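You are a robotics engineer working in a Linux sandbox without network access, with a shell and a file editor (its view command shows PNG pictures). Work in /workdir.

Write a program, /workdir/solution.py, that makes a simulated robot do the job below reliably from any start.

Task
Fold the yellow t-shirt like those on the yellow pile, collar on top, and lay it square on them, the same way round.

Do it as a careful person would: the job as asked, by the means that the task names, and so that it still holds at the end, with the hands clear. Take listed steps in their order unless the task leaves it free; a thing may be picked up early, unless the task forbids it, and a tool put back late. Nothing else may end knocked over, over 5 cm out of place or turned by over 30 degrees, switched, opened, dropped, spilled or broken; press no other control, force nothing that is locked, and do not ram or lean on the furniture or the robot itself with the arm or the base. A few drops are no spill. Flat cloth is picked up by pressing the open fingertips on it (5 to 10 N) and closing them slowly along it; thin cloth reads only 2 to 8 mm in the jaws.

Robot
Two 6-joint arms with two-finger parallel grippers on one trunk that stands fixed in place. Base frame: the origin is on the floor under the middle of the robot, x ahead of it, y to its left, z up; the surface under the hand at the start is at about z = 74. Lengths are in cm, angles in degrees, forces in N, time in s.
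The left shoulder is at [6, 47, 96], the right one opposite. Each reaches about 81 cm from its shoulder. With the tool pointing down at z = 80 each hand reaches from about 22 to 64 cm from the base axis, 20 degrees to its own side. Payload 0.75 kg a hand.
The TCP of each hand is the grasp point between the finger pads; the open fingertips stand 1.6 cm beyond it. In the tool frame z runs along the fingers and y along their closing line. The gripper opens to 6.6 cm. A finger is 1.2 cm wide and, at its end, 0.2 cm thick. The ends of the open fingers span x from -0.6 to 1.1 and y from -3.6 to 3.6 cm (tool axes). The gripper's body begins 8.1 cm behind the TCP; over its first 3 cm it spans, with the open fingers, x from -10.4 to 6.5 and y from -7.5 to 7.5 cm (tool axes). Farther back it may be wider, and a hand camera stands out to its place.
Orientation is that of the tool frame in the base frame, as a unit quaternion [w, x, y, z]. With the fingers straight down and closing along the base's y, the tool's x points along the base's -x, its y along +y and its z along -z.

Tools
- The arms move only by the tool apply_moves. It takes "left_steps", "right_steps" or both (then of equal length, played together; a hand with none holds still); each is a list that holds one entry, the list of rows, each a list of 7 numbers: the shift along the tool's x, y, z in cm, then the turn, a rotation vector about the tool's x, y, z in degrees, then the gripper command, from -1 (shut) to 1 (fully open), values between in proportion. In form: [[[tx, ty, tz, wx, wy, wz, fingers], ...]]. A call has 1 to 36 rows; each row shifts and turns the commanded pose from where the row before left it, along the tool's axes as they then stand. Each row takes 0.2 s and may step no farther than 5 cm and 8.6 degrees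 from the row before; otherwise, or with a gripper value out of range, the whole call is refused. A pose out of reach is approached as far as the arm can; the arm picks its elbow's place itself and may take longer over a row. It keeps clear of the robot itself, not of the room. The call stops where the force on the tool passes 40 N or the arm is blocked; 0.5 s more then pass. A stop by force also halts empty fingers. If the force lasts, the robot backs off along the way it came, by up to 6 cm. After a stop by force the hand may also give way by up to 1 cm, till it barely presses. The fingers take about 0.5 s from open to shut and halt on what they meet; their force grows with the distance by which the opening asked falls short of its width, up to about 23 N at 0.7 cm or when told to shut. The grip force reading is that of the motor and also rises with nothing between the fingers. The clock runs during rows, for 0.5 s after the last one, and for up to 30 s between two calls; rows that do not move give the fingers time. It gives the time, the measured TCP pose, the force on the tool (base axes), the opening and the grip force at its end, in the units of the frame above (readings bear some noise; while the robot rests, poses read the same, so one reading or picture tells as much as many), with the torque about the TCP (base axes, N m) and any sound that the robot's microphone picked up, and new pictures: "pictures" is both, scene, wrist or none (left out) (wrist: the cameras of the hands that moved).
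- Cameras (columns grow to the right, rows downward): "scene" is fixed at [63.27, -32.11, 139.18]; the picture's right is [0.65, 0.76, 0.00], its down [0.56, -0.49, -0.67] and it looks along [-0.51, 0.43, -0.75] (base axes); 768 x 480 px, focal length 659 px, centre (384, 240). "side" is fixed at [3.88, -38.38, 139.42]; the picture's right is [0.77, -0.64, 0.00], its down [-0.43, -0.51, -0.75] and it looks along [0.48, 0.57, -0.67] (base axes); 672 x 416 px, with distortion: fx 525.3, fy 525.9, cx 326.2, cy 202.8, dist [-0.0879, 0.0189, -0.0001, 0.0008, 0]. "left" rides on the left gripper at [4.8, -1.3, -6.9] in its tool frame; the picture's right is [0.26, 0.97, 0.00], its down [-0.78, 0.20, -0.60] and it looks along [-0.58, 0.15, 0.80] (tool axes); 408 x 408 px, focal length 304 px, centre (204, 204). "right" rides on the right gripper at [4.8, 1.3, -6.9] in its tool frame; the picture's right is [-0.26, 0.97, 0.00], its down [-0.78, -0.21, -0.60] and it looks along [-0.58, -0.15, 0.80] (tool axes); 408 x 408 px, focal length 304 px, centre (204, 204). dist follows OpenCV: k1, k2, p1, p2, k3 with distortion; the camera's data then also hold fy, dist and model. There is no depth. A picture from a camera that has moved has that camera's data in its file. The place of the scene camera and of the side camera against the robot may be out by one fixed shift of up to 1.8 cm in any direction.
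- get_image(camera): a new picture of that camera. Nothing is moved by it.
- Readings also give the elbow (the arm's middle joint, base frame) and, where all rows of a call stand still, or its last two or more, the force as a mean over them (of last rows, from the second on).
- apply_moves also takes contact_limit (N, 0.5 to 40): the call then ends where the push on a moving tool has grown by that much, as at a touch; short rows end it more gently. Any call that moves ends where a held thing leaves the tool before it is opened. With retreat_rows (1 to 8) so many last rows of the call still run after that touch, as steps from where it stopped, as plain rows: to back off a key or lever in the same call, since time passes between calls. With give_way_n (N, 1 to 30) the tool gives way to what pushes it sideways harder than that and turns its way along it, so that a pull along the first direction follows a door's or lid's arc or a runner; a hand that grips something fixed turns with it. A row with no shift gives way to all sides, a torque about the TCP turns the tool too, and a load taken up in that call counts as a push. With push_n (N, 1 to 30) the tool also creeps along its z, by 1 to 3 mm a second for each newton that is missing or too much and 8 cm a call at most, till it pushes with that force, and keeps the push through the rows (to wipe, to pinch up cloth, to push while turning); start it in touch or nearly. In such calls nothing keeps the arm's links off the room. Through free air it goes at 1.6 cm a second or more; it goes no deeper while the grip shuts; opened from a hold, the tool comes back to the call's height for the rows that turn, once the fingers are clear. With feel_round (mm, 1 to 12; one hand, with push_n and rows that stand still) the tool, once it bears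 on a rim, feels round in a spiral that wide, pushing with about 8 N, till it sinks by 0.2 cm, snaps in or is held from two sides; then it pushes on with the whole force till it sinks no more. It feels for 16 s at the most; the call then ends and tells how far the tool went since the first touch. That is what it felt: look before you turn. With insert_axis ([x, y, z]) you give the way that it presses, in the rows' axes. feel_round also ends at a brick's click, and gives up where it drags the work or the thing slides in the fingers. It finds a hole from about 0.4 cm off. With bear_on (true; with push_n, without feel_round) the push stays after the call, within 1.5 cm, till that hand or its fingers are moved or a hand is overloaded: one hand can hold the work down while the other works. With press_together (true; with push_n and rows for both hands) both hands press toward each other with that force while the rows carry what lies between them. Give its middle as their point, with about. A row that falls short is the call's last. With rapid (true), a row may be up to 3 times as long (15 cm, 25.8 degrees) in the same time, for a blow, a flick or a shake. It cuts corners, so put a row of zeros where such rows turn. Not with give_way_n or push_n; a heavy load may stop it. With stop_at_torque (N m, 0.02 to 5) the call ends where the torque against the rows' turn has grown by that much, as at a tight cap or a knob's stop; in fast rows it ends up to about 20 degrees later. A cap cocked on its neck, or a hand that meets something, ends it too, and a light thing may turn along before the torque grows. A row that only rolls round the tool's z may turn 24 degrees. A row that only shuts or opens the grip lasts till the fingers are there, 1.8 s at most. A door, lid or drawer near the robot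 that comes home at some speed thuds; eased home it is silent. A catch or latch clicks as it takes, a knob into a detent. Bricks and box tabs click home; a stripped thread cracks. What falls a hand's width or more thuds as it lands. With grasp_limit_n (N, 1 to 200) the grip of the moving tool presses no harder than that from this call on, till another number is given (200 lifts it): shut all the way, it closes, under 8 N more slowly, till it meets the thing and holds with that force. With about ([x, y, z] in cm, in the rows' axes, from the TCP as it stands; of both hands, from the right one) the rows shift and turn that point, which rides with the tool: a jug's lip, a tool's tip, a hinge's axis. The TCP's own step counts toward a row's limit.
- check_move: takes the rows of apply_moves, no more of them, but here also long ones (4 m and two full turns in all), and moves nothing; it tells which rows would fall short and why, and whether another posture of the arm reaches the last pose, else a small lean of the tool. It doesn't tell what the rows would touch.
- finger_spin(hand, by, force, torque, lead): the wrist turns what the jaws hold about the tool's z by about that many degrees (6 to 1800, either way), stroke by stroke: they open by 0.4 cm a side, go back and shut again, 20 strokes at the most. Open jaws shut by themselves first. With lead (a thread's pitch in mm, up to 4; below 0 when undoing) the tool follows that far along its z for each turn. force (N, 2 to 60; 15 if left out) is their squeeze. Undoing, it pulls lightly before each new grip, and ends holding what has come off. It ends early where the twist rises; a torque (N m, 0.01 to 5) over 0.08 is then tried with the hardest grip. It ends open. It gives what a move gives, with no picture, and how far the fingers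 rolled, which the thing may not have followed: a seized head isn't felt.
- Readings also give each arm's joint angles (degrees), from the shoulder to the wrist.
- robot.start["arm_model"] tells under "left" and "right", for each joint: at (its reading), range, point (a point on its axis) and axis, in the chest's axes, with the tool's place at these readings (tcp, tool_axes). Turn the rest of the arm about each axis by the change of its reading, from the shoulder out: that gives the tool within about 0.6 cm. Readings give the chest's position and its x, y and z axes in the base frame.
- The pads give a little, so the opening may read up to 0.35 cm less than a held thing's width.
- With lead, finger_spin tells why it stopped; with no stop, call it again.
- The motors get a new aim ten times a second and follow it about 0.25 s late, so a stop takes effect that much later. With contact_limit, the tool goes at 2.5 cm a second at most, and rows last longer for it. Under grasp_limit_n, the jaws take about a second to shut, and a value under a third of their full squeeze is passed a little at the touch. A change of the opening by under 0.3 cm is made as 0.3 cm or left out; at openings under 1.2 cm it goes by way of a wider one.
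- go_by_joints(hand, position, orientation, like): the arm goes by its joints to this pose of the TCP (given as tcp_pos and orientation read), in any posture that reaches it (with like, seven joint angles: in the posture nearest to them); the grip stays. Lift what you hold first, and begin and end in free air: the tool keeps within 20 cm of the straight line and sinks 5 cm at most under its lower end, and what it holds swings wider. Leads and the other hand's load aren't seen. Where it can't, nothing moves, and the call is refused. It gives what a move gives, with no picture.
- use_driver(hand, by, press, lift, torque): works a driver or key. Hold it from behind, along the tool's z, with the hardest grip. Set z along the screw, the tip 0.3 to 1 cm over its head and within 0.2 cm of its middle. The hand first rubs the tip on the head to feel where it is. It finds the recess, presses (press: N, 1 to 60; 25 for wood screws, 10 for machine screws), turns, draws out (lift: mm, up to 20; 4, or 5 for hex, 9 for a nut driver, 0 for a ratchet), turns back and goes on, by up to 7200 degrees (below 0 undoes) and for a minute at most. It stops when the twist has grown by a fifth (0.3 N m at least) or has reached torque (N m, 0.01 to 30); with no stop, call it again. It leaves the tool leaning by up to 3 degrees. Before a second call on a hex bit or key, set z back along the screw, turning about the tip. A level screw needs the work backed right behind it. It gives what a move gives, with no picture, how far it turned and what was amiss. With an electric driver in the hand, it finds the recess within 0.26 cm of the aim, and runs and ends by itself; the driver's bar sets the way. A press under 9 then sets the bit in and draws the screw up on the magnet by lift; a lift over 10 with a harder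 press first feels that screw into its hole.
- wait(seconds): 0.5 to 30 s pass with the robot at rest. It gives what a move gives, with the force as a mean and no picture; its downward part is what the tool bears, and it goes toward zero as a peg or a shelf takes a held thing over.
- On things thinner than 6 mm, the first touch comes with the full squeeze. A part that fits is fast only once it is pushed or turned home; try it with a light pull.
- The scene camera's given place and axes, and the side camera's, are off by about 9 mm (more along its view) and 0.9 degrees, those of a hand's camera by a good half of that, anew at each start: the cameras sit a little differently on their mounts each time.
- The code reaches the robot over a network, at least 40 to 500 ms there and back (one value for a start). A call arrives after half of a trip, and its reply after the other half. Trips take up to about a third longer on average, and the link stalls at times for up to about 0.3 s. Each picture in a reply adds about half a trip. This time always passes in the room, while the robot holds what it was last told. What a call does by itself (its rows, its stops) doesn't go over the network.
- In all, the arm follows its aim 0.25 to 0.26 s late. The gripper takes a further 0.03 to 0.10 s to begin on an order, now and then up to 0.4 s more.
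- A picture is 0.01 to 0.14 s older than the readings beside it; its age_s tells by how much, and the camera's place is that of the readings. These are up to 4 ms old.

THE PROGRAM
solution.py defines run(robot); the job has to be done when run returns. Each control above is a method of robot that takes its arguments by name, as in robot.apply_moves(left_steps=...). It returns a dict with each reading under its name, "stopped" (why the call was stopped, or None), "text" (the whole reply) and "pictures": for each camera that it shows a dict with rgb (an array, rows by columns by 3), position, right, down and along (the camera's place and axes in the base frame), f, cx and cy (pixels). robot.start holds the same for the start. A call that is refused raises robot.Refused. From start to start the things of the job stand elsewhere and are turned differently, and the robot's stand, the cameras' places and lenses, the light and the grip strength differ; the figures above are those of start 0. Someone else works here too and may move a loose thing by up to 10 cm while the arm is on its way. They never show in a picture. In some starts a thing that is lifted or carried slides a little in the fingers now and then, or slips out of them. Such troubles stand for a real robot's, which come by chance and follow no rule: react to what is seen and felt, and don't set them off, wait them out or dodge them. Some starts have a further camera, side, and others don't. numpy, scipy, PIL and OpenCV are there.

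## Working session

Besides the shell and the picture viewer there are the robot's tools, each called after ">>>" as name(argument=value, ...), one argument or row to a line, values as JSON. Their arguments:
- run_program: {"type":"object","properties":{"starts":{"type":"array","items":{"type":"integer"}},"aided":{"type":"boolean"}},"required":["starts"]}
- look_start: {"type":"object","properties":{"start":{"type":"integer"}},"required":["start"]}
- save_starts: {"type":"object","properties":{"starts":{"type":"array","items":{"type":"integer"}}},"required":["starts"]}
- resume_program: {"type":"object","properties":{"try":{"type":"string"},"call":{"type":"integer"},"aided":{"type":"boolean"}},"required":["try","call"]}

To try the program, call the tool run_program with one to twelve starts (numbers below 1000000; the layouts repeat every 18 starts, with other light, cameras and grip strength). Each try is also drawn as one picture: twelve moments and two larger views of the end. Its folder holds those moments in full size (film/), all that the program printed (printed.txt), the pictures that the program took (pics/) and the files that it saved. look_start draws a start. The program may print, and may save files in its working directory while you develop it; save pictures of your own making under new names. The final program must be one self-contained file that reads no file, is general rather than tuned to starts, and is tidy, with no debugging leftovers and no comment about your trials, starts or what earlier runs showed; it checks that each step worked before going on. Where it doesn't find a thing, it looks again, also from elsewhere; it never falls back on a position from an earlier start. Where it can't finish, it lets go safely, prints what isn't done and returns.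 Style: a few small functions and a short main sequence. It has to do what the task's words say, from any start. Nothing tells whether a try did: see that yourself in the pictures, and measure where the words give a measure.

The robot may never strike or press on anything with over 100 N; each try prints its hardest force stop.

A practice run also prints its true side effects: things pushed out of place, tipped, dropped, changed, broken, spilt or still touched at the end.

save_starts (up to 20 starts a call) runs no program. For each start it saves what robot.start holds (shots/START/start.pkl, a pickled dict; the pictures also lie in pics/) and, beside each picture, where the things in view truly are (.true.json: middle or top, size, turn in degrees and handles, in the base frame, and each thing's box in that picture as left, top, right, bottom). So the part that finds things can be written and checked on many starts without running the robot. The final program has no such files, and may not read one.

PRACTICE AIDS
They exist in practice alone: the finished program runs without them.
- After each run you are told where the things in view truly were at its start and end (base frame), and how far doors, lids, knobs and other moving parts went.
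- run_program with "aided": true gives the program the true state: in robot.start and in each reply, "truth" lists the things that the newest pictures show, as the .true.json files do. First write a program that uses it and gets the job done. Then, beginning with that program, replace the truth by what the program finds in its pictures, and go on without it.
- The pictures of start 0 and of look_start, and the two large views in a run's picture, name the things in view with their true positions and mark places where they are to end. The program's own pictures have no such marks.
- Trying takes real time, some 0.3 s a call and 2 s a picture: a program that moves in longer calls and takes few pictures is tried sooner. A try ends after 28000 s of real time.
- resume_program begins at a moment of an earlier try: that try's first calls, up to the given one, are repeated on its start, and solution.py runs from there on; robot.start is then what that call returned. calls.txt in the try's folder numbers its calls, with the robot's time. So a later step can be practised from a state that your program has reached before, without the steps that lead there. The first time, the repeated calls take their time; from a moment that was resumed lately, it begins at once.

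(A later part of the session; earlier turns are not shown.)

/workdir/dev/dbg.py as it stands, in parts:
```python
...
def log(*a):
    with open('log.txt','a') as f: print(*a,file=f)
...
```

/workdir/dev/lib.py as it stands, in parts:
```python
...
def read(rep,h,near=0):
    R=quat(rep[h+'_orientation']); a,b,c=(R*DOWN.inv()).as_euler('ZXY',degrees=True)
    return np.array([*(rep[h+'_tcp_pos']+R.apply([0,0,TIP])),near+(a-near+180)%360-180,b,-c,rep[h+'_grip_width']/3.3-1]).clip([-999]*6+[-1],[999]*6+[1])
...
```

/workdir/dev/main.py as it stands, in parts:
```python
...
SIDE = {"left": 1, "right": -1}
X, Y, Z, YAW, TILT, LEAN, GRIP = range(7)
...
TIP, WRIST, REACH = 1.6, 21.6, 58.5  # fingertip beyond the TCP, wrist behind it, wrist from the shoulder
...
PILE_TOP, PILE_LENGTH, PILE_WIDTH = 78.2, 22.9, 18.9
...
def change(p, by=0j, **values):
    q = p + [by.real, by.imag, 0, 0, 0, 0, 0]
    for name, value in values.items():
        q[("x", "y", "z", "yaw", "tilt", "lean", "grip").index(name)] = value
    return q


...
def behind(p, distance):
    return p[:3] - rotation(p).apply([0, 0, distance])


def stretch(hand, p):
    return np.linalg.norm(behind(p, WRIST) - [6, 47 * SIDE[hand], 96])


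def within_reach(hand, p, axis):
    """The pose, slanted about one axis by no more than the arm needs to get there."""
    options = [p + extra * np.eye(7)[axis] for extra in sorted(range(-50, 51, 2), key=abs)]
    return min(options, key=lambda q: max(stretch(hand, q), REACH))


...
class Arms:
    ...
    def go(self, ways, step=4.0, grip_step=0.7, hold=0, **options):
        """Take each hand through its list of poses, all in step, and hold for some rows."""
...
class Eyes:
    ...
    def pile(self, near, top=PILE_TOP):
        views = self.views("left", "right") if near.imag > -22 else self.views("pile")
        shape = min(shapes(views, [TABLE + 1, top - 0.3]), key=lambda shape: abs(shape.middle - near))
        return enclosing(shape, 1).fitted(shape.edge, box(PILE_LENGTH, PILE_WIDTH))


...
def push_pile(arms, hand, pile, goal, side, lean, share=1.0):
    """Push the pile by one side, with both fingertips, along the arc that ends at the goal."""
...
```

```bash
cd /workdir && cat dev/main.py
```

```text
"""Fold the yellow t-shirt and lay it on the yellow pile.

Points and directions on the table are complex numbers, x + iy. A hand's pose is an array:
fingertip x, y, z, then yaw, tilt (along the closing line), lean (across it) and grip command.
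"""
import re

import cv2
import numpy as np
from scipy.ndimage import map_coordinates
from scipy.optimize import least_squares
from scipy.spatial.transform import Rotation as Rot

HANDS = ("left", "right")
SIDE = {"left": 1, "right": -1}
X, Y, Z, YAW, TILT, LEAN, GRIP = range(7)
DOWN = Rot.from_euler("y", 180, degrees=True)
TIP, WRIST, REACH = 1.6, 21.6, 58.5  # fingertip beyond the TCP, wrist behind it, wrist from the shoulder
TABLE = 74.0
PILE_TOP, PILE_LENGTH, PILE_WIDTH = 78.2, 22.9, 18.9
LOOK = {"left": (28, 24, 115, -92, 11, -8, 1), "right": (28, -24, 115, 92, -11, -8, 1),
        "pile": (29, -44, 116, 92, -11, -14, 1)}
CELL = 0.25
GRID = np.arange(10, 92, CELL)[None, :] + 1j * np.arange(-78, 46, CELL)[:, None]


class Trouble(Exception):
    """A step did not work."""


def unit(degrees):
    return np.exp(1j * np.radians(degrees))


def angle(direction):
    return np.angle(direction, deg=True)


# ---------------------------------------------------------------- moving

def pose(at, z, yaw, tilt=0, lean=0, grip=1):
    return np.array([at.real, at.imag, z, yaw, tilt, lean, grip], float)


def change(p, by=0j, **values):
    q = p + [by.real, by.imag, 0, 0, 0, 0, 0]
    for name, value in values.items():
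        q[("x", "y", "z", "yaw", "tilt", "lean", "grip").index(name)] = value
    return q


def rotation(p):
    return Rot.from_euler("ZXY", [p[YAW], p[TILT], -p[LEAN]], degrees=True) * DOWN


def behind(p, distance):
    return p[:3] - rotation(p).apply([0, 0, distance])


def stretch(hand, p):
    return np.linalg.norm(behind(p, WRIST) - [6, 47 * SIDE[hand], 96])


def within_reach(hand, p, axis):
    """The pose, slanted about one axis by no more than the arm needs to get there."""
    options = [p + extra * np.eye(7)[axis] for extra in sorted(range(-50, 51, 2), key=abs)]
    return min(options, key=lambda q: max(stretch(hand, q), REACH))


def easy_yaw(hand, yaw):
    """Of the two yaws with this closing line, the one that is easier on the wrist."""
    easy = -55 * SIDE[hand]
    return easy + (yaw - easy + 90) % 180 - 90


class Arms:
    """Moves the hands through poses and keeps track of where they are commanded to be."""

    def __init__(self, robot):
        self.robot, self.reply = robot, robot.start
        self.aim = {hand: np.zeros(7) for hand in HANDS}
        self.aim = {hand: change(self.reading(hand), grip=1) for hand in HANDS}

    def reading(self, hand):
        turn = Rot.from_quat(np.roll(self.reply[hand + "_orientation"], -1))
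        yaw, tilt, lean = (turn * DOWN.inv()).as_euler("ZXY", degrees=True)
        aim = self.aim[hand]
        tip = self.reply[hand + "_tcp_pos"] + turn.apply([0, 0, TIP])
        return np.array([*tip, aim[YAW] + (yaw - aim[YAW] + 180) % 360 - 180, tilt, -lean, aim[GRIP]])

    def width(self, hand):
        return self.reply[hand + "_grip_width"]

    def go(self, ways, step=4.0, grip_step=0.7, hold=0, **options):
        """Take each hand through its list of poses, all in step, and hold for some rows."""
        path = {hand: [self.aim[hand]] for hand in ways}
        for goals in zip(*ways.values()):
            gaps = [goal - path[hand][-1] for hand, goal in zip(ways, goals)]
            count = max(max(np.linalg.norm(g[:3]) / step, np.linalg.norm(g[3:6]) / 6.5, abs(g[GRIP]) / grip_step, 1)
                        for g in gaps)
            for hand, goal in zip(ways, goals):
                path[hand] += list(np.linspace(path[hand][-1], goal, int(np.ceil(count)) + 1)[1:])
        path = {hand: poses[1:] + poses[-1:] * hold for hand, poses in path.items()}
        pictures = options.pop("pictures", None)
        while count := len(next(iter(path.values()))):
            if pictures and count <= 36:
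                options["pictures"] = pictures
            self.send({hand: poses[:36] for hand, poses in path.items()}, options)
            path = {hand: poses[36:] for hand, poses in path.items()}

    def send(self, path, options):
        steps = {}
        for hand, poses in path.items():
            steps[hand + "_steps"] = [[
                [*rotation(p).inv().apply(behind(q, TIP) - behind(p, TIP)).tolist(),
                 *(rotation(p).inv() * rotation(q)).as_rotvec(degrees=True).tolist(), float(np.clip(q[GRIP], -1, 1))]
                for p, q in zip([self.aim[hand]] + poses, poses)]]
            self.aim[hand] = poses[-1]
        self.reply = self.robot.apply_moves(**steps, **options)
        short = re.search(r"\w+ hand out of reach.*", self.reply["text"])
        trouble = self.reply["stopped"] or (short and short[0])
        if trouble or "push_n" in options:
            self.aim.update({hand: self.reading(hand) for hand in path})
        if trouble:
            raise Trouble(trouble)

    def rise(self, hands=HANDS, z=88):
        self.go({hand: [change(self.aim[hand], z=max(z, self.aim[hand][Z]))] for hand in hands})

    def hover(self, spots):
        """Come down from above to just over the spots."""
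        self.go({hand: [within_reach(hand, change(p, z=p[Z] + 12), TILT), change(p, z=p[Z] + 4)]
                 for hand, p in spots.items()})
        self.go({hand: [change(p, z=p[Z] + 0.6)] for hand, p in spots.items()}, step=1.2, hold=1)

    def pinch(self, spots):
        """Press the open fingertips on the cloth and close them along it."""
        self.hover(spots)
        self.go({hand: [self.aim[hand]] for hand in spots}, hold=PRESS_ROWS, push_n=PRESS)
        self.go({hand: [self.aim[hand]] * 4 + [change(self.aim[hand], grip=-1)] for hand in spots},
                grip_step=0.2, hold=1, push_n=PRESS)


PRESS, PRESS_ROWS = 7, 5

# ---------------------------------------------------------------- seeing


def grow(mask, cells):
    return cv2.dilate(mask.astype(np.uint8), cv2.getStructuringElement(cv2.MORPH_ELLIPSE, (2 * cells + 1,) * 2)) > 0


def sample(image, at):
    return map_coordinates(image, [at.imag, at.real], float, order=1, mode="nearest")


def distance_field(mask):
    """Distance to the mask's edge in cells, below zero inside."""
    inside = mask.astype(np.uint8)
    field = cv2.distanceTransform(1 - inside, cv2.DIST_L2, 5) - cv2.distanceTransform(inside, cv2.DIST_L2, 5)
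    return cv2.GaussianBlur(field - 0.5 * np.sign(field), (0, 0), 1)


def contours(mask, least):
    found = cv2.findContours(mask.astype(np.uint8), cv2.RETR_EXTERNAL, cv2.CHAIN_APPROX_NONE)[0]
    return [c for c in found if cv2.contourArea(c) > least]


def filled(shape, outlines):
    return cv2.drawContours(np.zeros(shape, np.uint8), outlines, -1, 1, -1) > 0


class View:
    """One picture of a hand's camera: where it shows yellow cloth, and where the fingers hide the table."""

    def __init__(self, picture, error):
        self.picture, self.error = picture, error
        self.centre = picture["cx"] + 1j * picture["cy"] - (0.5 + 0.5j)
        self.rgb = cv2.GaussianBlur(picture["rgb"].astype(np.float32), (0, 0), 0.8)
        r, g, b = self.rgb.transpose(2, 0, 1)
        tone = (np.minimum(r, g) - b) / (np.minimum(r, g) + 6) * (g > 0.55 * r) * (g < 1.15 * r)
        level, light = (np.median(a[tone > 0.5]) if (tone > 0.5).any() else 1 for a in (tone, r))
        yellow = (tone > 0.6 * level) & (r > 0.2 * light)
        dark = (self.rgb.max(2) < 0.42 * light) & ~yellow
        labels = cv2.connectedComponents(cv2.morphologyEx(dark.astype(np.uint8), cv2.MORPH_OPEN, np.ones((5, 5))))[1]
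        self.hidden = grow(np.isin(labels, np.r_[labels[:, 0], labels[:, -1], labels[-1]]) & (labels > 0), 4)
        self.hidden |= np.pad(np.zeros(np.subtract(r.shape, 6), bool), 3, constant_values=True)
        self.blobs = contours(~grow(~grow(yellow, 2), 2), 500)
        self.yellow = filled(r.shape, self.blobs)

    def camera(self):
        axes = [self.picture[name] for name in ("right", "down", "along")]
        return self.picture["position"] + self.error[:3], Rot.from_rotvec(self.error[3:], degrees=True).apply(axes)

    def pixel(self, at, z):
        place, axes = self.camera()
        q = (np.stack([at.real, at.imag, np.full(at.shape, z)], -1) - place) @ axes.T
        return self.centre + self.picture["f"] * (q[..., 0] + 1j * q[..., 1]) / np.maximum(q[..., 2], 1)

    def point(self, pixel, z):
        place, axes = self.camera()
        q = (pixel - self.centre) / self.picture["f"]
        ray = np.c_[q.real, q.imag, np.ones(len(q))] @ axes
        return (place + ray * ((z - place[2]) / np.minimum(ray[:, 2:], -0.05)))[:, :2] @ [1, 1j]


def calibrate(views, z=TABLE + 0.3):
    """Correct the cameras until they agree on the outline of the flat shirt. Gives what is left, in pixels."""
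    if not all(view.blobs for view in views):
        return np.inf
    blobs = [max(view.blobs, key=cv2.contourArea) for view in views]
    fields = [distance_field(filled(view.yellow.shape, [blob])) for view, blob in zip(views, blobs)]
    edges = []
    for view, blob, field in zip(views, blobs, fields):
        edge = blob[::2, 0] @ [1, 1j]
        edge = edge[sample(view.hidden, edge) == 0]
        normal = sample(np.gradient(field, axis=1), edge) + 1j * sample(np.gradient(field, axis=0), edge)
        edges.append(edge - normal * sample(field, edge))
    pairs = [(a, b) for a in range(len(views)) for b in range(len(views)) if a != b]

    def across(errors, images):
        for view, error in zip(views, errors.reshape(-1, 6)):
            view.error = error
        return np.concatenate([sample(images[b], views[b].pixel(views[a].point(edges[a], z), z)) for a, b in pairs])

    def misfit(errors, seen, soft):
        gaps = across(errors, fields)[seen] / soft
        return np.r_[0.5 * gaps / np.hypot(1, gaps / 3), errors / np.tile([0.5, 0.5, 0.5, 3, 3, 3], len(views))]

    errors = np.zeros(6 * len(views))
    for soft in (20, 10, 10, 5, 2, 1, 1):
        seen = across(errors, [view.hidden for view in views]) == 0
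        errors = least_squares(misfit, errors, args=(seen, soft), max_nfev=20).x
    return np.percentile(abs(across(errors, fields)[seen]), 80)


class Shape:
    """A patch of yellow cloth as seen from above: its cells, and the points of its edge that are in plain sight."""

    def __init__(self, outline, seen):
        self.mask = filled(GRID.shape, [outline])
        self.cells = GRID[self.mask]
        columns, rows = outline[:, 0].T
        self.edge = GRID[rows, columns][~grow(~seen, 2)[rows, columns]]
        self.area, self.middle = len(self.cells) * CELL ** 2, self.cells.mean()
        self.field = distance_field(self.mask) * CELL

    def outside(self, at):
        return sample(self.field, (at - GRID[0, 0]) / CELL) + CELL / 2


def shapes(views, heights):
    """The patches that are yellow in every view that shows them, at each of these heights."""
    yellow, seen = np.ones(GRID.shape, bool), np.zeros(GRID.shape, bool)
    for view in views:
        for z in heights:
            pixel = view.pixel(GRID, z)
            shown = sample(view.hidden, pixel) == 0
            yellow &= ~shown | (sample(view.yellow, pixel) > 0.5)
            seen |= shown
    solid = grow(~grow(~(yellow & seen), 2), 2)
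    return [Shape(outline, seen) for outline in contours(solid, 120 / CELL ** 2)]


class Frame:
    """A place and a direction on the table."""

    def __init__(self, origin, direction):
        self.origin, self.direction = origin, direction

    def world(self, local):
        return self.origin + self.direction * local

    def local(self, world):
        return (world - self.origin) / self.direction

    def fitted(self, points, outside, keep=lambda local: slice(None)):
        """The frame nearby in which the kept points lie on the edge of a model."""
        frame = self
        for soft in (3, 1, 0.4):
            local = frame.local(points)[keep(frame.local(points))]
            pivot = local.mean()

            def moved(x):
                return Frame(frame.world(pivot + x[0] + 1j * x[1] - pivot * unit(x[2])), frame.direction * unit(x[2]))

            frame = moved(least_squares(lambda x: outside(moved(x).local(frame.world(local))), np.zeros(3),
                                        loss="cauchy", f_scale=soft, max_nfev=30).x)
        local = frame.local(points)
        frame.misfit = np.percentile(abs(outside(local[keep(local)])), 80)
        return frame


class Pattern:
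    """The flat shirt in its own frame: from the middle of the neck, real toward the hem."""

    def __init__(self, shape):
        def lopsided(x):
            axis = Frame(shape.middle + 1j * unit(x[0]) * x[1], unit(x[0]))
            return shape.outside(axis.world(axis.local(shape.edge).conj()))

        turn = min(range(0, 180, 3), key=lambda a: abs(lopsided((a, 0))).mean())
        turn, shift = least_squares(lopsided, (turn, 0.1), diff_step=1e-3, loss="cauchy", f_scale=0.5).x
        axis = Frame(shape.middle + 1j * unit(turn) * shift, unit(turn))
        local = axis.local(shape.cells)
        if local.real[abs(local.imag).argmax()] > 0:
            axis, local = Frame(axis.origin, -axis.direction), -local
        top = local.real[abs(local.imag) < 1].min()
        self.shape, self.frame = shape, Frame(axis.world(top), axis.direction)
        self.length = local.real[abs(local.imag) < 5].max() - top
        self.shoulder = local.real[abs(abs(local.imag) - PILE_WIDTH / 2) < 0.5].min() - top
        self.half_span = abs(local.imag).max()

    def outside(self, local):
        return np.minimum(*(self.shape.outside(self.frame.world(p)) for p in (local, local.conj())))


def box(length, width):
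    def outside(local):
        return np.maximum(abs(local.real) - length / 2, abs(local.imag) - width / 2)
    return outside


def enclosing(shape, toward):
    """The frame in the middle of the least rectangle round a shape, along the side nearest to a direction."""
    (x, y), _, turn = cv2.minAreaRect(np.c_[shape.cells.real, shape.cells.imag].astype(np.float32))
    return Frame(x + 1j * y, max((unit(turn + 90 * k) for k in range(4)), key=lambda d: (d / toward).real))


class Eyes:
    """Looks through the hands' cameras from fixed poses, where their errors stay the same."""

    def __init__(self, arms):
        self.arms = arms
        self.errors = {name: np.zeros(6) for name in LOOK}

    def views(self, *names):
        hands = {name: "left" if name == "left" else "right" for name in names}
        self.arms.rise(hands.values())
        self.arms.go({hand: [np.array(LOOK[name], float)] for name, hand in hands.items()}, hold=3, pictures="wrist")
        return [View(self.arms.reply["pictures"][hand], self.errors[name]) for name, hand in hands.items()]

    def first_look(self):
        views = self.views("pile") + self.views("left", "right")
        self.fit = calibrate(views)
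        self.errors = dict(zip(("pile", "left", "right"), (view.error for view in views)))
        return Pattern(max(shapes(views[1:], [TABLE + 0.3]), key=lambda shape: shape.area))

    def cloth(self, near):
        found = shapes(self.views("left", "right"), [TABLE + 0.6])
        return min(found, key=lambda shape: shape.outside(np.array([near]))[0])

    def pile(self, near, top=PILE_TOP):
        views = self.views("left", "right") if near.imag > -22 else self.views("pile")
        shape = min(shapes(views, [TABLE + 1, top - 0.3]), key=lambda shape: abs(shape.middle - near))
        return enclosing(shape, 1).fitted(shape.edge, box(PILE_LENGTH, PILE_WIDTH))


# ---------------------------------------------------------------- the steps

def turn_cloth(arms, shirt, goal, length):
    """Press two hands on the cloth's middle line and slide it from one frame to another."""
    middle, turn = length / 2, angle(goal.direction / shirt.direction)
    frames = [Frame(shirt.world(middle) * (1 - t) + goal.world(middle) * t, shirt.direction * unit(turn * t))
              for t in np.linspace(0, 1, 13)]
    pull = np.minimum(1, np.linspace(0, 3, 13)) * PULL
    tracks = [np.array([f.world(sign * (0.28 * length + p)) for f, p in zip(frames, pull)]) for sign in (-1, 1)]
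    ways = {}
    for hand, track in zip(HANDS, sorted(tracks, key=lambda track: -track.imag.mean())):
        outward = track - (6 + 47j * SIDE[hand])
        far = abs(outward).argmax()
        yaw = easy_yaw(hand, angle(outward[far]) + turn * (6 - far) / 12)
        ways[hand] = [within_reach(hand, pose(at, TABLE + 0.5, yaw + turn * (k - 6) / 12), LEAN)
                      for k, at in enumerate(track)]
    arms.hover({hand: way[0] for hand, way in ways.items()})
    arms.go({hand: [change(way[0], z=SLIDE_Z)] for hand, way in ways.items()}, step=0.8, hold=1)
    arms.go({hand: [change(p, z=SLIDE_Z) for p in way[1:]] for hand, way in ways.items()}, step=2.5, hold=1)
    arms.rise(z=TABLE + 6)


PULL, SLIDE_Z = 0.8, TABLE - 0.3
OPENING, LEANS = 0, {-1: -10, 1: 28}
FOLD = [(2, 5, 10), (14, 20, 32), (14, 20, 32), (11, 17.5, 32), (3.5, 8, 32), (0, 5, 28), (-3, 2.5, 15), (-4, 1.3, 12)]


def fold_side(arms, pattern, shirt, side):
    """Lift the shirt along a fold line till its side hangs free, and lay it down with the side beneath."""
    outward, along = 1j * side * shirt.direction, shirt.direction
    spots = {}
    for hand, u in (("left", pattern.shoulder + 3.5), ("right", pattern.length - 2)):
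        spots[hand] = pose(shirt.world(u + 0.5j * side * PILE_WIDTH), TABLE + 0.3, angle(along * SIDE[hand]),
                           lean=LEANS[side], grip=OPENING)
    arms.pinch(spots)

    def crest(inward, height, tilt, grip=-1):
        return {hand: change(p, -inward * outward - 0.5 * SIDE[hand] * along, z=TABLE + height,
                             tilt=-side * SIDE[hand] * tilt, grip=grip) for hand, p in spots.items()}

    def follow(points, **options):
        arms.go({hand: [crest(*point)[hand] for point in points] for hand in HANDS}, **options)

    follow(FOLD, step=2.2, hold=1)
    inward, height, tilt = FOLD[-1]
    follow([(inward, height + 0.1, tilt, -0.3), (inward - 1.5, height + 3, tilt - 5, -0.3), (inward, 12, 0, 0)], step=2.5)
    return Frame(shirt.origin - inward * outward, shirt.direction)


def push_pile(arms, hand, pile, goal, side, lean, share=1.0):
    """Push the pile by one side, with both fingertips, along the arc that ends at the goal."""
    turn = angle(goal.direction / pile.direction)
    chord = (goal.origin - pile.origin) / (pile.direction * side * unit(turn / 2))
    depth = (PILE_WIDTH if side.imag else PILE_LENGTH) / 2
    offset = np.clip(-depth * chord.imag / chord.real - 120 * np.radians(turn) / chord.real, -5.5, 5.5)
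    way = []
    for t in np.linspace(0, share, 9):
        heading = pile.direction * side * unit(turn * t)
        middle = pile.origin + chord * t * np.sinc(turn * t / 360) / np.sinc(turn / 360) * heading / unit(turn * t / 2)
        yaw = angle(pile.direction * side)
        flip = easy_yaw(hand, yaw + turn / 2) - turn / 2 - yaw
        p = pose(middle + heading * (-depth - 0.6 + 1j * offset), TABLE + 1, yaw + flip + turn * t,
                 lean=lean * unit(flip).real)
        way.append(within_reach(hand, p, LEAN))
    start = change(way[0], -2.5 * pile.direction * side)
    arms.hover({hand: change(start, z=TABLE + 0.6)})
    arms.go({hand: way}, step=1.6, hold=1)
    arms.go({hand: [change(way[-1], -2 * heading)]})


def fetch_goal(pile, y):
    """Where one push can bring the pile, as near as it gets to the place that suits both hands."""
    options = []
    for heading in range(-10, 21, 2):
        for crab in range(-18, 19, 3):
            turn = heading - angle(pile.direction)
            way = 1j * pile.direction * unit(turn / 2 + crab)
            rise = y - PILE_WIDTH / 2 - PILE_LENGTH / 2 * abs(unit(heading).imag) - pile.origin.imag
            at = pile.origin + way * rise / way.imag
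            cost = abs(at.real - 36.5) + 0.1 * abs(heading - 5) + 0.05 * abs(crab) + 3 * max(0, abs(turn) / abs(rise) - 1.1) * 5
            options.append((cost, Frame(at, unit(heading))))
    return min(options, key=lambda option: option[0])[1]


HALF_OPENING = 0.5
LAY = [(10.5, 24, -25), (10, 21, -20), (4, 14, 0), (-4, 6.5, 15), (-9, 2.5, 20), (-10.3, 1.6, 20)]


def fold_onto(arms, strip, width, pile):
    """Pick the strip up across its middle, so that the halves hang together, and lay it down on the pile."""
    leans = {"left": 12, "right": 26}

    def crest(frame, forward, z, tilt, grip=-1, half=width / 2 - 1.4):
        return {hand: within_reach(hand, pose(frame.world(forward + 1j * SIDE[hand] * half), z,
                                              angle(frame.direction) - 90 * SIDE[hand], -SIDE[hand] * tilt,
                                              leans[hand], grip), TILT) for hand in HANDS}

    def follow(points, **options):
        arms.go({hand: [crest(*point)[hand] for point in points] for hand in HANDS}, **options)

    arms.pinch(crest(strip, 0, TABLE + 0.6, 0, HALF_OPENING, width / 2 - 1.8))
    follow([(strip, 0, TABLE + 5, 0), (strip, 0, TABLE + 22, 0), (strip, 0, PILE_TOP + 25, -10)], step=2.5)
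    follow([(pile, LAY[0][0], PILE_TOP + 25, LAY[0][2])], step=1.5, hold=4)
    follow([(pile, forward, PILE_TOP + z, tilt) for forward, z, tilt in LAY], step=1.6, hold=1)
    forward, z, tilt = LAY[-1]
    follow([(pile, forward, PILE_TOP + z + 0.1, tilt, -0.2), (pile, forward - 1, PILE_TOP + z + 3, tilt, -0.2),
            (pile, forward + 1, PILE_TOP + 12, tilt, -0.2)], step=2.5)


def run(robot):
    arms = Arms(robot)
    eyes = Eyes(arms)
    pattern = eyes.first_look()
    shirt, length = pattern.frame, pattern.length
    centre = shirt.world(length / 2)
    centre = max(centre.real, 45) + 1j * (centre.imag + np.clip(1 - centre.imag, -4.5, 4.5))
    goal = Frame(centre + 1j * length / 2, -1j)
    turn_cloth(arms, shirt, goal, length)
    shape = eyes.cloth(centre)
    shirt = goal.fitted(shape.edge, pattern.outside)
    shirt = fold_side(arms, pattern, shirt, -1)
    shape = eyes.cloth(centre)
    shirt = shirt.fitted(shape.edge, pattern.outside, lambda local: local.imag > -5)
    shirt = fold_side(arms, pattern, shirt, 1)
    shape = eyes.cloth(centre)
    strip = enclosing(shape, shirt.direction)
    goal = Frame(centre.real + 11j + length / 2, -1)
    turn_cloth(arms, Frame(strip.world(-length / 2), strip.direction), goal, length)
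    shape = eyes.cloth(goal.world(length / 2))
    home = eyes.pile(44 - 44j)
    target = fetch_goal(home, shape.cells.imag[shape.cells.real < 52].min() - 2)
    push_pile(arms, "right", home, target, 1j, 0)
    pile = eyes.pile(target.origin)
    shape = eyes.cloth(shape.middle)
    strip = enclosing(shape, 1)
    local = strip.local(shape.cells)
    across = local.imag[abs(local.real) < 2]
    strip = Frame(strip.world(0.5j * (across.min() + across.max())), strip.direction)
    fold_onto(arms, strip, np.ptp(across), pile)
    pile = eyes.pile(pile.origin, PILE_TOP + 1)
    push_pile(arms, "left", pile, home, -1j, 30, min(1, (pile.origin.imag + 26) / (pile.origin - home.origin).imag))
    arms.go({"left": [change(arms.aim["left"], 5j, z=92), np.array(LOOK["left"], float)]})
    pile = eyes.pile(pile.origin.real - 26j, PILE_TOP + 1)
    push_pile(arms, "right", pile, home, -1j, 30)
    eyes.pile(home.origin, PILE_TOP + 1)
```

```bash
cd /workdir && cat dev/dbg.py dev/var.py dev/mk.sh dev/dry2.py dev/fake.py; ls runs
```

```text
# ================= DEBUG LAYER
import sys, pickle, traceback
np.set_printoptions(precision=1, suppress=True, linewidth=200)
KEYS={(63.3, -32.1, 139.2): 0, (65.6, -29.2, 135.3): 1, (60.6, -45.7, 122.9): 2, (59.2, 38.2, 129.1): 3, (1.4, -37.3, 138.0): 4, (1.8, 29.3, 142.8): 5, (70.2, 1.2, 140.8): 6, (3.6, 32.7, 144.5): 7, (65.9, 41.5, 122.8): 8, (-10.4, 39.6, 125.4): 9, (3.0, -36.6, 133.7): 10, (66.1, 36.2, 124.5): 11, (65.2, 22.4, 140.3): 12, (27.5, 48.4, 132.5): 13, (-4.5, 45.8, 125.4): 14, (66.5, -8.4, 142.6): 15, (55.2, 42.6, 131.5): 16, (68.5, 11.3, 139.8): 17}
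PILES={0:(37.2,-45.5,-57),1:(42.4,-41.2,-121),2:(34.1,-44,-75),3:(44.6,-45.1,-113),4:(57.6,-51.8,-117),5:(38.7,-43.3,-117),6:(50.4,-37.5,-76),7:(46,-45,-71),8:(39.8,-42.4,-120),9:(44.9,-42.2,-114),10:(37.8,-45.2,-109),11:(58.3,-47.7,-89),12:(41.6,-41.2,-82),13:(35.8,-37.7,-58),14:(37.1,-38.7,-88),15:(51.7,-41.6,-113),16:(39,-47.8,-103),17:(36.3,-45,-118)}
def log(*a):
    with open('log.txt','a') as f: print(*a,file=f)
def joints(h,p):
    M=rotation(p).as_matrix(); w=p[:3]-21.6*M[:,2]-[6,47*SIDE[h],96]; d=np.linalg.norm(w); L1,L2=30.58,30.0
    az=np.arctan2(w[1],w[0]); e=np.array([np.cos(az),np.sin(az),0]); s=np.array([-e[1],e[0],0])
    el=np.arcsin(w[2]/d)+np.arccos(np.clip((L1*L1+d*d-L2*L2)/(2*L1*d),-1,1))
    f=w-L1*(np.cos(el)*e+[0,0,np.sin(el)]); f/=np.linalg.norm(f)
    a,b,c=Rot.from_matrix(np.stack([np.cross(s,f),s,f],1).T@M).as_euler('ZYZ',degrees=True)
    return np.array([-SIDE[h]*np.degrees(az),78.7-np.degrees(el),d,-SIDE[h]*a,b,-SIDE[h]*c,w[0]+6])
class D: n=0; sheet=[]; truth=[]; views=None; calls=0
def caller():
    return '/'.join([f.name for f in traceback.extract_stack() if f.name not in('run','send','go','_send','caller','_run','<module>','follow','views_','main','<lambda>') and 'solution' in f.filename][-3:])
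def _send(s,path,options,old=Arms.send):
    tag=caller(); err=''; D.calls+=1
    for h,ps in path.items():
        J=np.array([joints(h,p) for p in [s.aim[h]]+ps])
        if J[:,2].max()>59.8 or abs(J[:,5]).max()>168 or J[:,4].max()>122 or abs(np.diff(J[:,[3,5]],axis=0)).max()>25 or J[:,1].max()>69 or J[:,6].min()<21.5: log('LIMIT',tag,h,J.min(0),J.max(0))
    want={h:ps[-1] for h,ps in path.items()}
    try: old(s,path,options)
    except Trouble as e: err=str(e)[:170]; raise
    finally:
        D.truth=s.reply.get('truth') or D.truth
        for h in path: log(f"{D.calls:3d} {tag} t={s.reply['time_s']:.0f} {h[0]}",want[h],'off',(s.reading(h)-want[h])[:6],'F',np.array(s.reply[h+'_contact_force']),'w',s.width(h),err and 'ERR '+err)
        if tag.endswith('pinch') and want[h][GRIP]<-.9: log('PINCH',tag,[s.width(h) for h in path])
Arms.send=_send
def top(views,z=74.5,x=(14,76),y=(-64,34),k=5):
    G=np.arange(x[1],x[0],-1/k)[:,None]+1j*np.arange(y[1],y[0],-1/k)[None,:]; out=np.zeros(G.shape+(3,)); W=np.zeros(G.shape)+1e-9
    for v in views:
        p=v.pixel(G,z); c=v.camera()[0]; w=(sample(v.hidden,p)==0)/(abs(G-c[0]-1j*c[1])**2+50**2)**4*1e14
        im=v.picture['rgb'].astype('f'); im=im*190/np.median(im[...,0][v.yellow]) if v.yellow.any() else im
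        out+=cv2.remap(im,p.real.astype('f'),p.imag.astype('f'),cv2.INTER_CUBIC)*w[...,None]; W+=w
    im=np.clip(out/W[...,None],0,255).astype(np.uint8)
    for a in range(20,80,10):
        for b in range(-60,40,10): cv2.circle(im,(int((y[1]-b)*k),int((x[1]-a)*k)),1,(0,0,255),-1)
    return im
def views_(s,*names,old=Eyes.views):
    V=old(s,*names); D.views=V; D.n+=1
    cv2.imwrite(f'L{D.n:02d}.png',top(V,74.5 if 'pile' not in caller()[-5:] else 78.7)[:,:,::-1])
    t=[(t['centre'],t['yaw']) if 'yaw' in t else ('neck',t['neck'],'hem',t['own_corners'][:2],'top',t['top_z']) for t in D.truth if 'shirt' in t['name']]
    log(f'LOOK {D.n} call {D.calls}',caller(),t); return V
Eyes.views=views_
def profile(shape,F):
    L=F.local(shape.cells); us=np.arange(3,43,5.5); s=[L.imag[abs(L.real-u)<.5] for u in us]
    log('PROF',f'{F.origin:.1f} {angle(F.direction):.1f} u {L.real.min():.1f} {L.real.max():.1f}','lo',np.array([a.min() if len(a) else 0 for a in s]),'hi',np.array([a.max() if len(a) else 0 for a in s]))
def wrap(name,fn):
    old=globals()[name]; globals()[name]=lambda *a,**k: fn(old,*a,**k)
def _fitted(s,points,outside,keep=lambda local:slice(None),old=Frame.fitted):
    F=old(s,points,outside,keep); log('FIT',caller(),f'{F.origin:.1f} {angle(F.direction):.1f} misfit {F.misfit:.2f} from {s.origin:.1f} {angle(s.direction):.1f}'); return F
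Frame.fitted=_fitted
def _cloth(s,near,old=Eyes.cloth):
    S=old(s,near); F=enclosing(S,-1j if np.ptp(S.cells.imag)>np.ptp(S.cells.real)-8 else -1); L=F.local(S.cells)
    profile(S,Frame(F.world(L.real.min()+1.5),F.direction)); return S
Eyes.cloth=_cloth
_run=run
def run(robot):
    k=KEYS.get(tuple(robot.start['pictures']['scene']['position'].round(1)),-1)
    v=VARIANTS.get(k,{}); globals().update(v); log('VARIANT',k,v)
    try: _run(robot)
    except Exception: log('CRASH',traceback.format_exc()[-600:])
VARIANTS={}
cd /workdir; cat dev/main.py dev/dbg.py dev/var.py > solution.py
import sys,os,importlib.util,numpy as np,json,glob,cv2
sys.path.insert(0,'/workdir/dev'); from fake import Fake; import ortho as O
sp=importlib.util.spec_from_file_location('s','/workdir/solution.py'); m=importlib.util.module_from_spec(sp); sp.loader.exec_module(m)
os.chdir('/workdir'); T={s:[t for t in O.truth(s) if 'neck' in t][0] for s in range(18)}; os.chdir('/tmp'); os.system('rm -f log.txt')
class Pat: length=43.5; shoulder=.6
for s in map(int,sys.argv[1:]):
    m.log('==',s); globals_=m.VARIANTS.get(s,{}); m.__dict__.update(globals_)
    A=m.Arms(Fake(s)); N=T[s]['neck'][0]+1j*T[s]['neck'][1]; F=m.Frame; L=43.5
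    def look(): A.rise(); A.go({h:[np.array(m.LOOK[h],float)] for h in m.HANDS})
    look(); shirt=F(N,m.unit(3)); c=shirt.world(L/2); c=max(c.real,45)+1j*(c.imag+np.clip(1-c.imag,-4.5,4.5)); g=F(c+1j*L/2,-1j)
    m.turn_cloth(A,shirt,g,L); look(); g=m.fold_side(A,Pat,g,-1); look(); g=m.fold_side(A,Pat,g,1); look()
    g2=F(c.real+11j+L/2,-1); m.turn_cloth(A,g,g2,L); look()
    x,y,a=m.PILES[s]; home=F(x+1j*y,m.unit(a+90)); t=m.fetch_goal(home,-.5); m.log('== goal',f'{home.origin:.0f} {a+90} -> {t.origin:.1f} {m.angle(t.direction):.0f}')
    m.push_pile(A,'right',home,t,1j,0); look(); m.fold_onto(A,F(c.real+11j,1),19,t); look()
    sh=min(1,(t.origin.imag+26)/(t.origin-home.origin).imag); m.push_pile(A,'left',t,home,-1j,30,sh)
    m.push_pile(A,'right',F(t.origin+(home.origin-t.origin)*sh,t.direction*m.unit(sh*m.angle(home.direction/t.direction))),home,-1j,30)
os.system("grep -E 'LIMIT|==' log.txt | cut -c1-150")
import pickle,json,glob,sys,numpy as np,importlib.util,os,copy
from scipy.spatial.transform import Rotation as Rot
class Fake:
    class Refused(Exception): pass
    def __init__(s,n):
        s.start=pickle.load(open(f'/workdir/shots/{n}/start.pkl','rb'))
        s.start['truth']=json.load(open(f'/workdir/shots/{n}/pics/000_scene.true.json'))['things']
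        s.st=dict(s.start)
    def apply_moves(s,left_steps=None,right_steps=None,**kw):
        d=dict(s.st)
        for h,rows in(('left',left_steps),('right',right_steps)):
            if not rows: continue
            q=d[h+'_orientation']; R=Rot.from_quat([*q[1:],q[0]]); p=np.array(d[h+'_tcp_pos'])
            assert len(rows[0])<=36
            for r in rows[0]:
                assert np.linalg.norm(r[:3])<=5 and np.linalg.norm(r[3:6])<=8.6 and abs(r[6])<=1,r
                p=p+R.apply(r[:3]); R=R*Rot.from_rotvec(r[3:6],degrees=True)
            q=R.as_quat(); d[h+'_orientation']=[q[3],*q[:3]]; d[h+'_tcp_pos']=list(p); n=len(rows[0])
        d['time_s']+=n*.2+.5; s.st=d; return d
    def get_image(s,camera): return s.st
if __name__=='__main__':
    sp=importlib.util.spec_from_file_location('s','/workdir/solution.py'); m=importlib.util.module_from_spec(sp); sp.loader.exec_module(m)
    os.chdir('/tmp')
    for n in sys.argv[1:]: m.run(Fake(int(n)))
002_start1
003_start15
004_start14
004_start15
004_start8
004_start9
005_start1
005_start10
005_start12
005_start13
005_start14
005_start15
005_start2
005_start7
005_start8
005_start9
006_start6
007_start14
007_start15
007_start2
007_start5
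007_start7
007_start8
007_start9
008_start1
008_start14
008_start15
008_start2
008_start5
008_start7
008_start8
008_start9
009_start1
009_start12
009_start14
009_start2
009_start3
009_start4
009_start7
009_start8
010_start12
010_start8
```

```bash
cd /workdir && python3 - <<'E'
s=open('dev/main.py').read()
s=s.replace('''def stretch(hand, p):
    return np.linalg.norm(behind(p, WRIST) - [6, 47 * SIDE[hand], 96])
''','''def stretch(hand, p):
    """How far the arm has to reach for a pose; a low wrist, which strains the shoulder, counts as farther."""
    wrist = behind(p, WRIST) - [6, 47 * SIDE[hand], 96]
    return np.linalg.norm(wrist) + max(0, -wrist[2] - 2) * 0.7
''')
s=s.replace('''def push_pile(arms, hand, pile, goal, side, lean, share=1.0):
    """Push the pile by one side, with both fingertips, along the arc that ends at the goal."""''','''def push_pile(arms, hand, pile, goal, side, lean):
    """Push the pile by one side, with both fingertips, along the arc to the goal, as far as the hand reaches."""''')
s=s.replace('''np.linspace(0, share, 9):''','''np.linspace(0, 1, 25):''')
s=s.replace('''        way.append(within_reach(hand, p, LEAN))
''','''        p = within_reach(hand, p, LEAN)
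        if way and (stretch(hand, p) > REACH or abs(p[LEAN]) > 42):
            break
        way.append(p)
''')
s=s.replace('''    arms.go({hand: [change(way[-1], -2 * heading)]})
''','''    arms.go({hand: [change(way[-1], -2 * heading)]})
    return middle
''')
s=s.replace('''    push_pile(arms, "left", pile, home, -1j, 30, min(1, (pile.origin.imag + 26) / (pile.origin - home.origin).imag))
''','''    near = push_pile(arms, "left", pile, home, -1j, 30)
''').replace("pile = eyes.pile(pile.origin.real - 26j, PILE_TOP + 1)","pile = eyes.pile(near, PILE_TOP + 1)")
open('dev/main.py','w').write(s)
s=open('dev/dry2.py').read()
s=s.replace('''sh=min(1,(t.origin.imag+26)/(t.origin-home.origin).imag); m.push_pile(A,'left',t,home,-1j,30,sh)''','''nr=m.push_pile(A,'left',t,home,-1j,30); sh=abs(nr-t.origin)/abs(t.origin-home.origin); m.log('== mid',f'{nr:.1f}')''').replace("F(t.origin+(home.origin-t.origin)*sh,","F(nr,")
open('dev/dry2.py','w').write(s)
E
sh dev/mk.sh; python3 dev/dry2.py 0 1 2 3 4 5 6 7 8 9 10 11 12 13 14 15 16 17
```

```text
== 0
== goal 37-46j 33 -> 36.3-11.1j 6
== mid 34.7-28.4j
== 1
== goal 42-41j -31 -> 40.5-10.3j 2
== mid 42.9-19.2j
LIMIT push_pile/hover right [ 50.1  -5.7  50.  -21.2  87.7 -40.3  23.8] [ 55.4  71.   60.4  -8.6 108.  -24.5  44.6]
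LIMIT push_pile/hover right [ 50.1  71.   60.3  -8.6  97.9 -32.9  44.6] [ 50.1  73.2  60.4  -8.5 102.1 -32.3  44.6]
LIMIT push_pile right [ 27.4  51.4  52.4 -15.3  83.5 -32.3  44.3] [ 50.1  73.2  60.3  -8.5  97.9 -26.3  52.5]
== 2
== goal 34-44j 15 -> 36.7-11.1j 6
== mid 34.7-27.5j
== 3
== goal 45-45j -23 -> 37.3-12.3j 12
== mid 42.0-22.7j
== 4
LIMIT fold_side left [ 21.4  30.2  51.   30.8  50.3 -84.5  49.7] [ 26.9  78.9  60.7  39.1 102.3 -57.4  62.5]
LIMIT fold_side left [ 21.8  49.5  56.9  27.5  69.3 -74.4  57.6] [ 23.3  71.7  59.8  30.8  80.3 -70.9  61.5]
== goal 58-52j -27 -> 49.0-13.1j 16
LIMIT fold_onto left [ 31.3  18.   52.5 -70.7  54.3 -60.2  35.8] [59.4 61.1 60.3  5.2 78.  -6.1 44.5]
LIMIT fold_onto left [ 59.3  56.4  58.4 -71.9  64.7 -11.1  31.9] [63.5 61.1 60.3 -5.8 66.9 -5.4 36.1]
== mid 51.7-17.4j
LIMIT push_pile/hover right [ 44.4  -5.7  50.1 -14.3  77.7 -56.1  23.8] [ 55.4  65.9  59.9   0.  108.  -40.3  48.7]
LIMIT push_pile/hover right [ 44.4  65.9  59.7  -0.   81.  -56.1  48.7] [ 44.4  68.3  59.9   0.   85.1 -56.1  48.7]
== 5
== goal 39-43j -27 -> 36.7-10.7j 4
== mid 39.3-21.4j
LIMIT push_pile/hover right [ 54.   -5.7  49.8 -27.6  95.  -40.3  23.8] [ 59.   72.7  60.4 -14.3 112.3 -20.9  41.5]
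LIMIT push_pile/hover right [ 54.   72.7  60.4 -15.4 109.4 -32.1  41.5] [ 54.   76.2  60.4 -15.2 112.3 -31.3  41.5]
LIMIT push_pile right [ 28.3  43.5  47.5 -17.2  74.5 -31.3  41.2] [ 54.   76.2  60.4 -14.9 109.4 -26.2  47.7]
== 6
== goal 50-38j 14 -> 36.4-11.1j 6
== mid 43.5-25.7j
== 7
== goal 46-45j 19 -> 36.6-11.1j 6
== mid 40.0-26.9j
== 8
== goal 40-42j -30 -> 37.0-10.7j 4
== mid 40.0-21.0j
LIMIT push_pile/hover right [ 53.3  -5.7  49.8 -28.3  93.5 -40.3  23.8] [ 58.9  77.1  60.6 -14.3 115.7 -19.5  42.2]
LIMIT push_pile/hover right [ 53.3  77.1  60.6 -14.8 112.6 -32.8  42.2] [ 53.3  80.3  60.6 -14.4 115.7 -32.   42.2]
LIMIT push_pile right [ 27.9  46.3  49.3 -15.8  78.  -32.   41.9] [ 53.3  80.3  60.6 -13.8 112.6 -25.2  49.6]
== 9
== goal 45-42j -24 -> 39.5-11.5j 8
== mid 43.2-21.4j
LIMIT push_pile/hover right [ 51.5  -5.7  50.  -23.9  91.5 -40.3  23.8] [ 55.6  69.3  60.1 -14.2 108.  -28.5  43.4]
LIMIT push_pile/hover right [ 51.5  69.3  60.  -14.2 100.9 -36.9  43.4] [ 51.5  72.3  60.1 -14.  104.3 -36.   43.4]
LIMIT push_pile right [ 27.4  51.7  52.6 -18.3  82.1 -36.   43.3] [ 51.5  72.3  60.1 -14.  100.9 -32.   52.6]
== 10
== goal 38-45j -19 -> 36.3-11.1j 6
== mid 38.6-23.8j
== 11
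LIMIT fold_side left [ 21.4  30.2  51.   30.8  50.3 -84.5  49.7] [ 26.9  78.9  60.7  39.1 102.3 -57.4  62.5]
LIMIT fold_side left [ 21.8  49.5  56.9  27.5  69.3 -74.4  57.6] [ 23.3  71.7  59.8  30.8  80.3 -70.9  61.5]
== goal 58-48j 1 -> 39.9-13.9j 20
== mid 46.4-23.1j
== 12
== goal 42-41j 8 -> 36.3-11.1j 6
== mid 38.8-26.2j
== 13
== goal 36-38j 32 -> 36.3-10.3j 2
== mid 34.4-28.6j
== 14
== goal 37-39j 2 -> 36.6-11.1j 6
== mid 37.1-26.1j
== 15
== goal 52-42j -23 -> 45.7-11.9j 10
== mid 48.3-17.8j
LIMIT push_pile/hover right [ 47.1  -5.7  50.1 -14.3  79.7 -45.8  23.8] [ 55.4  68.2  60.2  -4.3 108.  -38.9  46.8]
LIMIT push_pile/hover right [ 47.1  68.2  60.   -4.3  87.1 -45.8  46.8] [ 47.1  70.4  60.2  -4.3  91.3 -45.5  46.8]
LIMIT push_pile right [ 24.6  61.9  58.  -18.5  77.9 -46.6  46.8] [ 47.1  70.4  60.   -4.3  93.3 -40.   58.9]
LIMIT push_pile right [ 24.6  64.9  58.3 -18.5  93.3 -40.9  58.9] [ 25.9  71.2  59.8 -18.3 100.  -40.   59.7]
== 16
== goal 39-48j -13 -> 36.8-11.5j 8
== mid 39.0-23.5j
== 17
== goal 36-45j -28 -> 36.3-10.7j 4
== mid 38.4-22.1j
LIMIT push_pile/hover right [ 53.8  67.1  59.6 -14.9 103.9 -30.4  41.2] [ 53.8  70.5  59.6 -14.6 106.9 -29.6  41.2]
LIMIT push_pile right [ 27.   40.1  45.  -17.7  70.8 -29.6  40.9] [ 53.8  70.5  59.6 -14.6 103.9 -25.2  46. ]
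```

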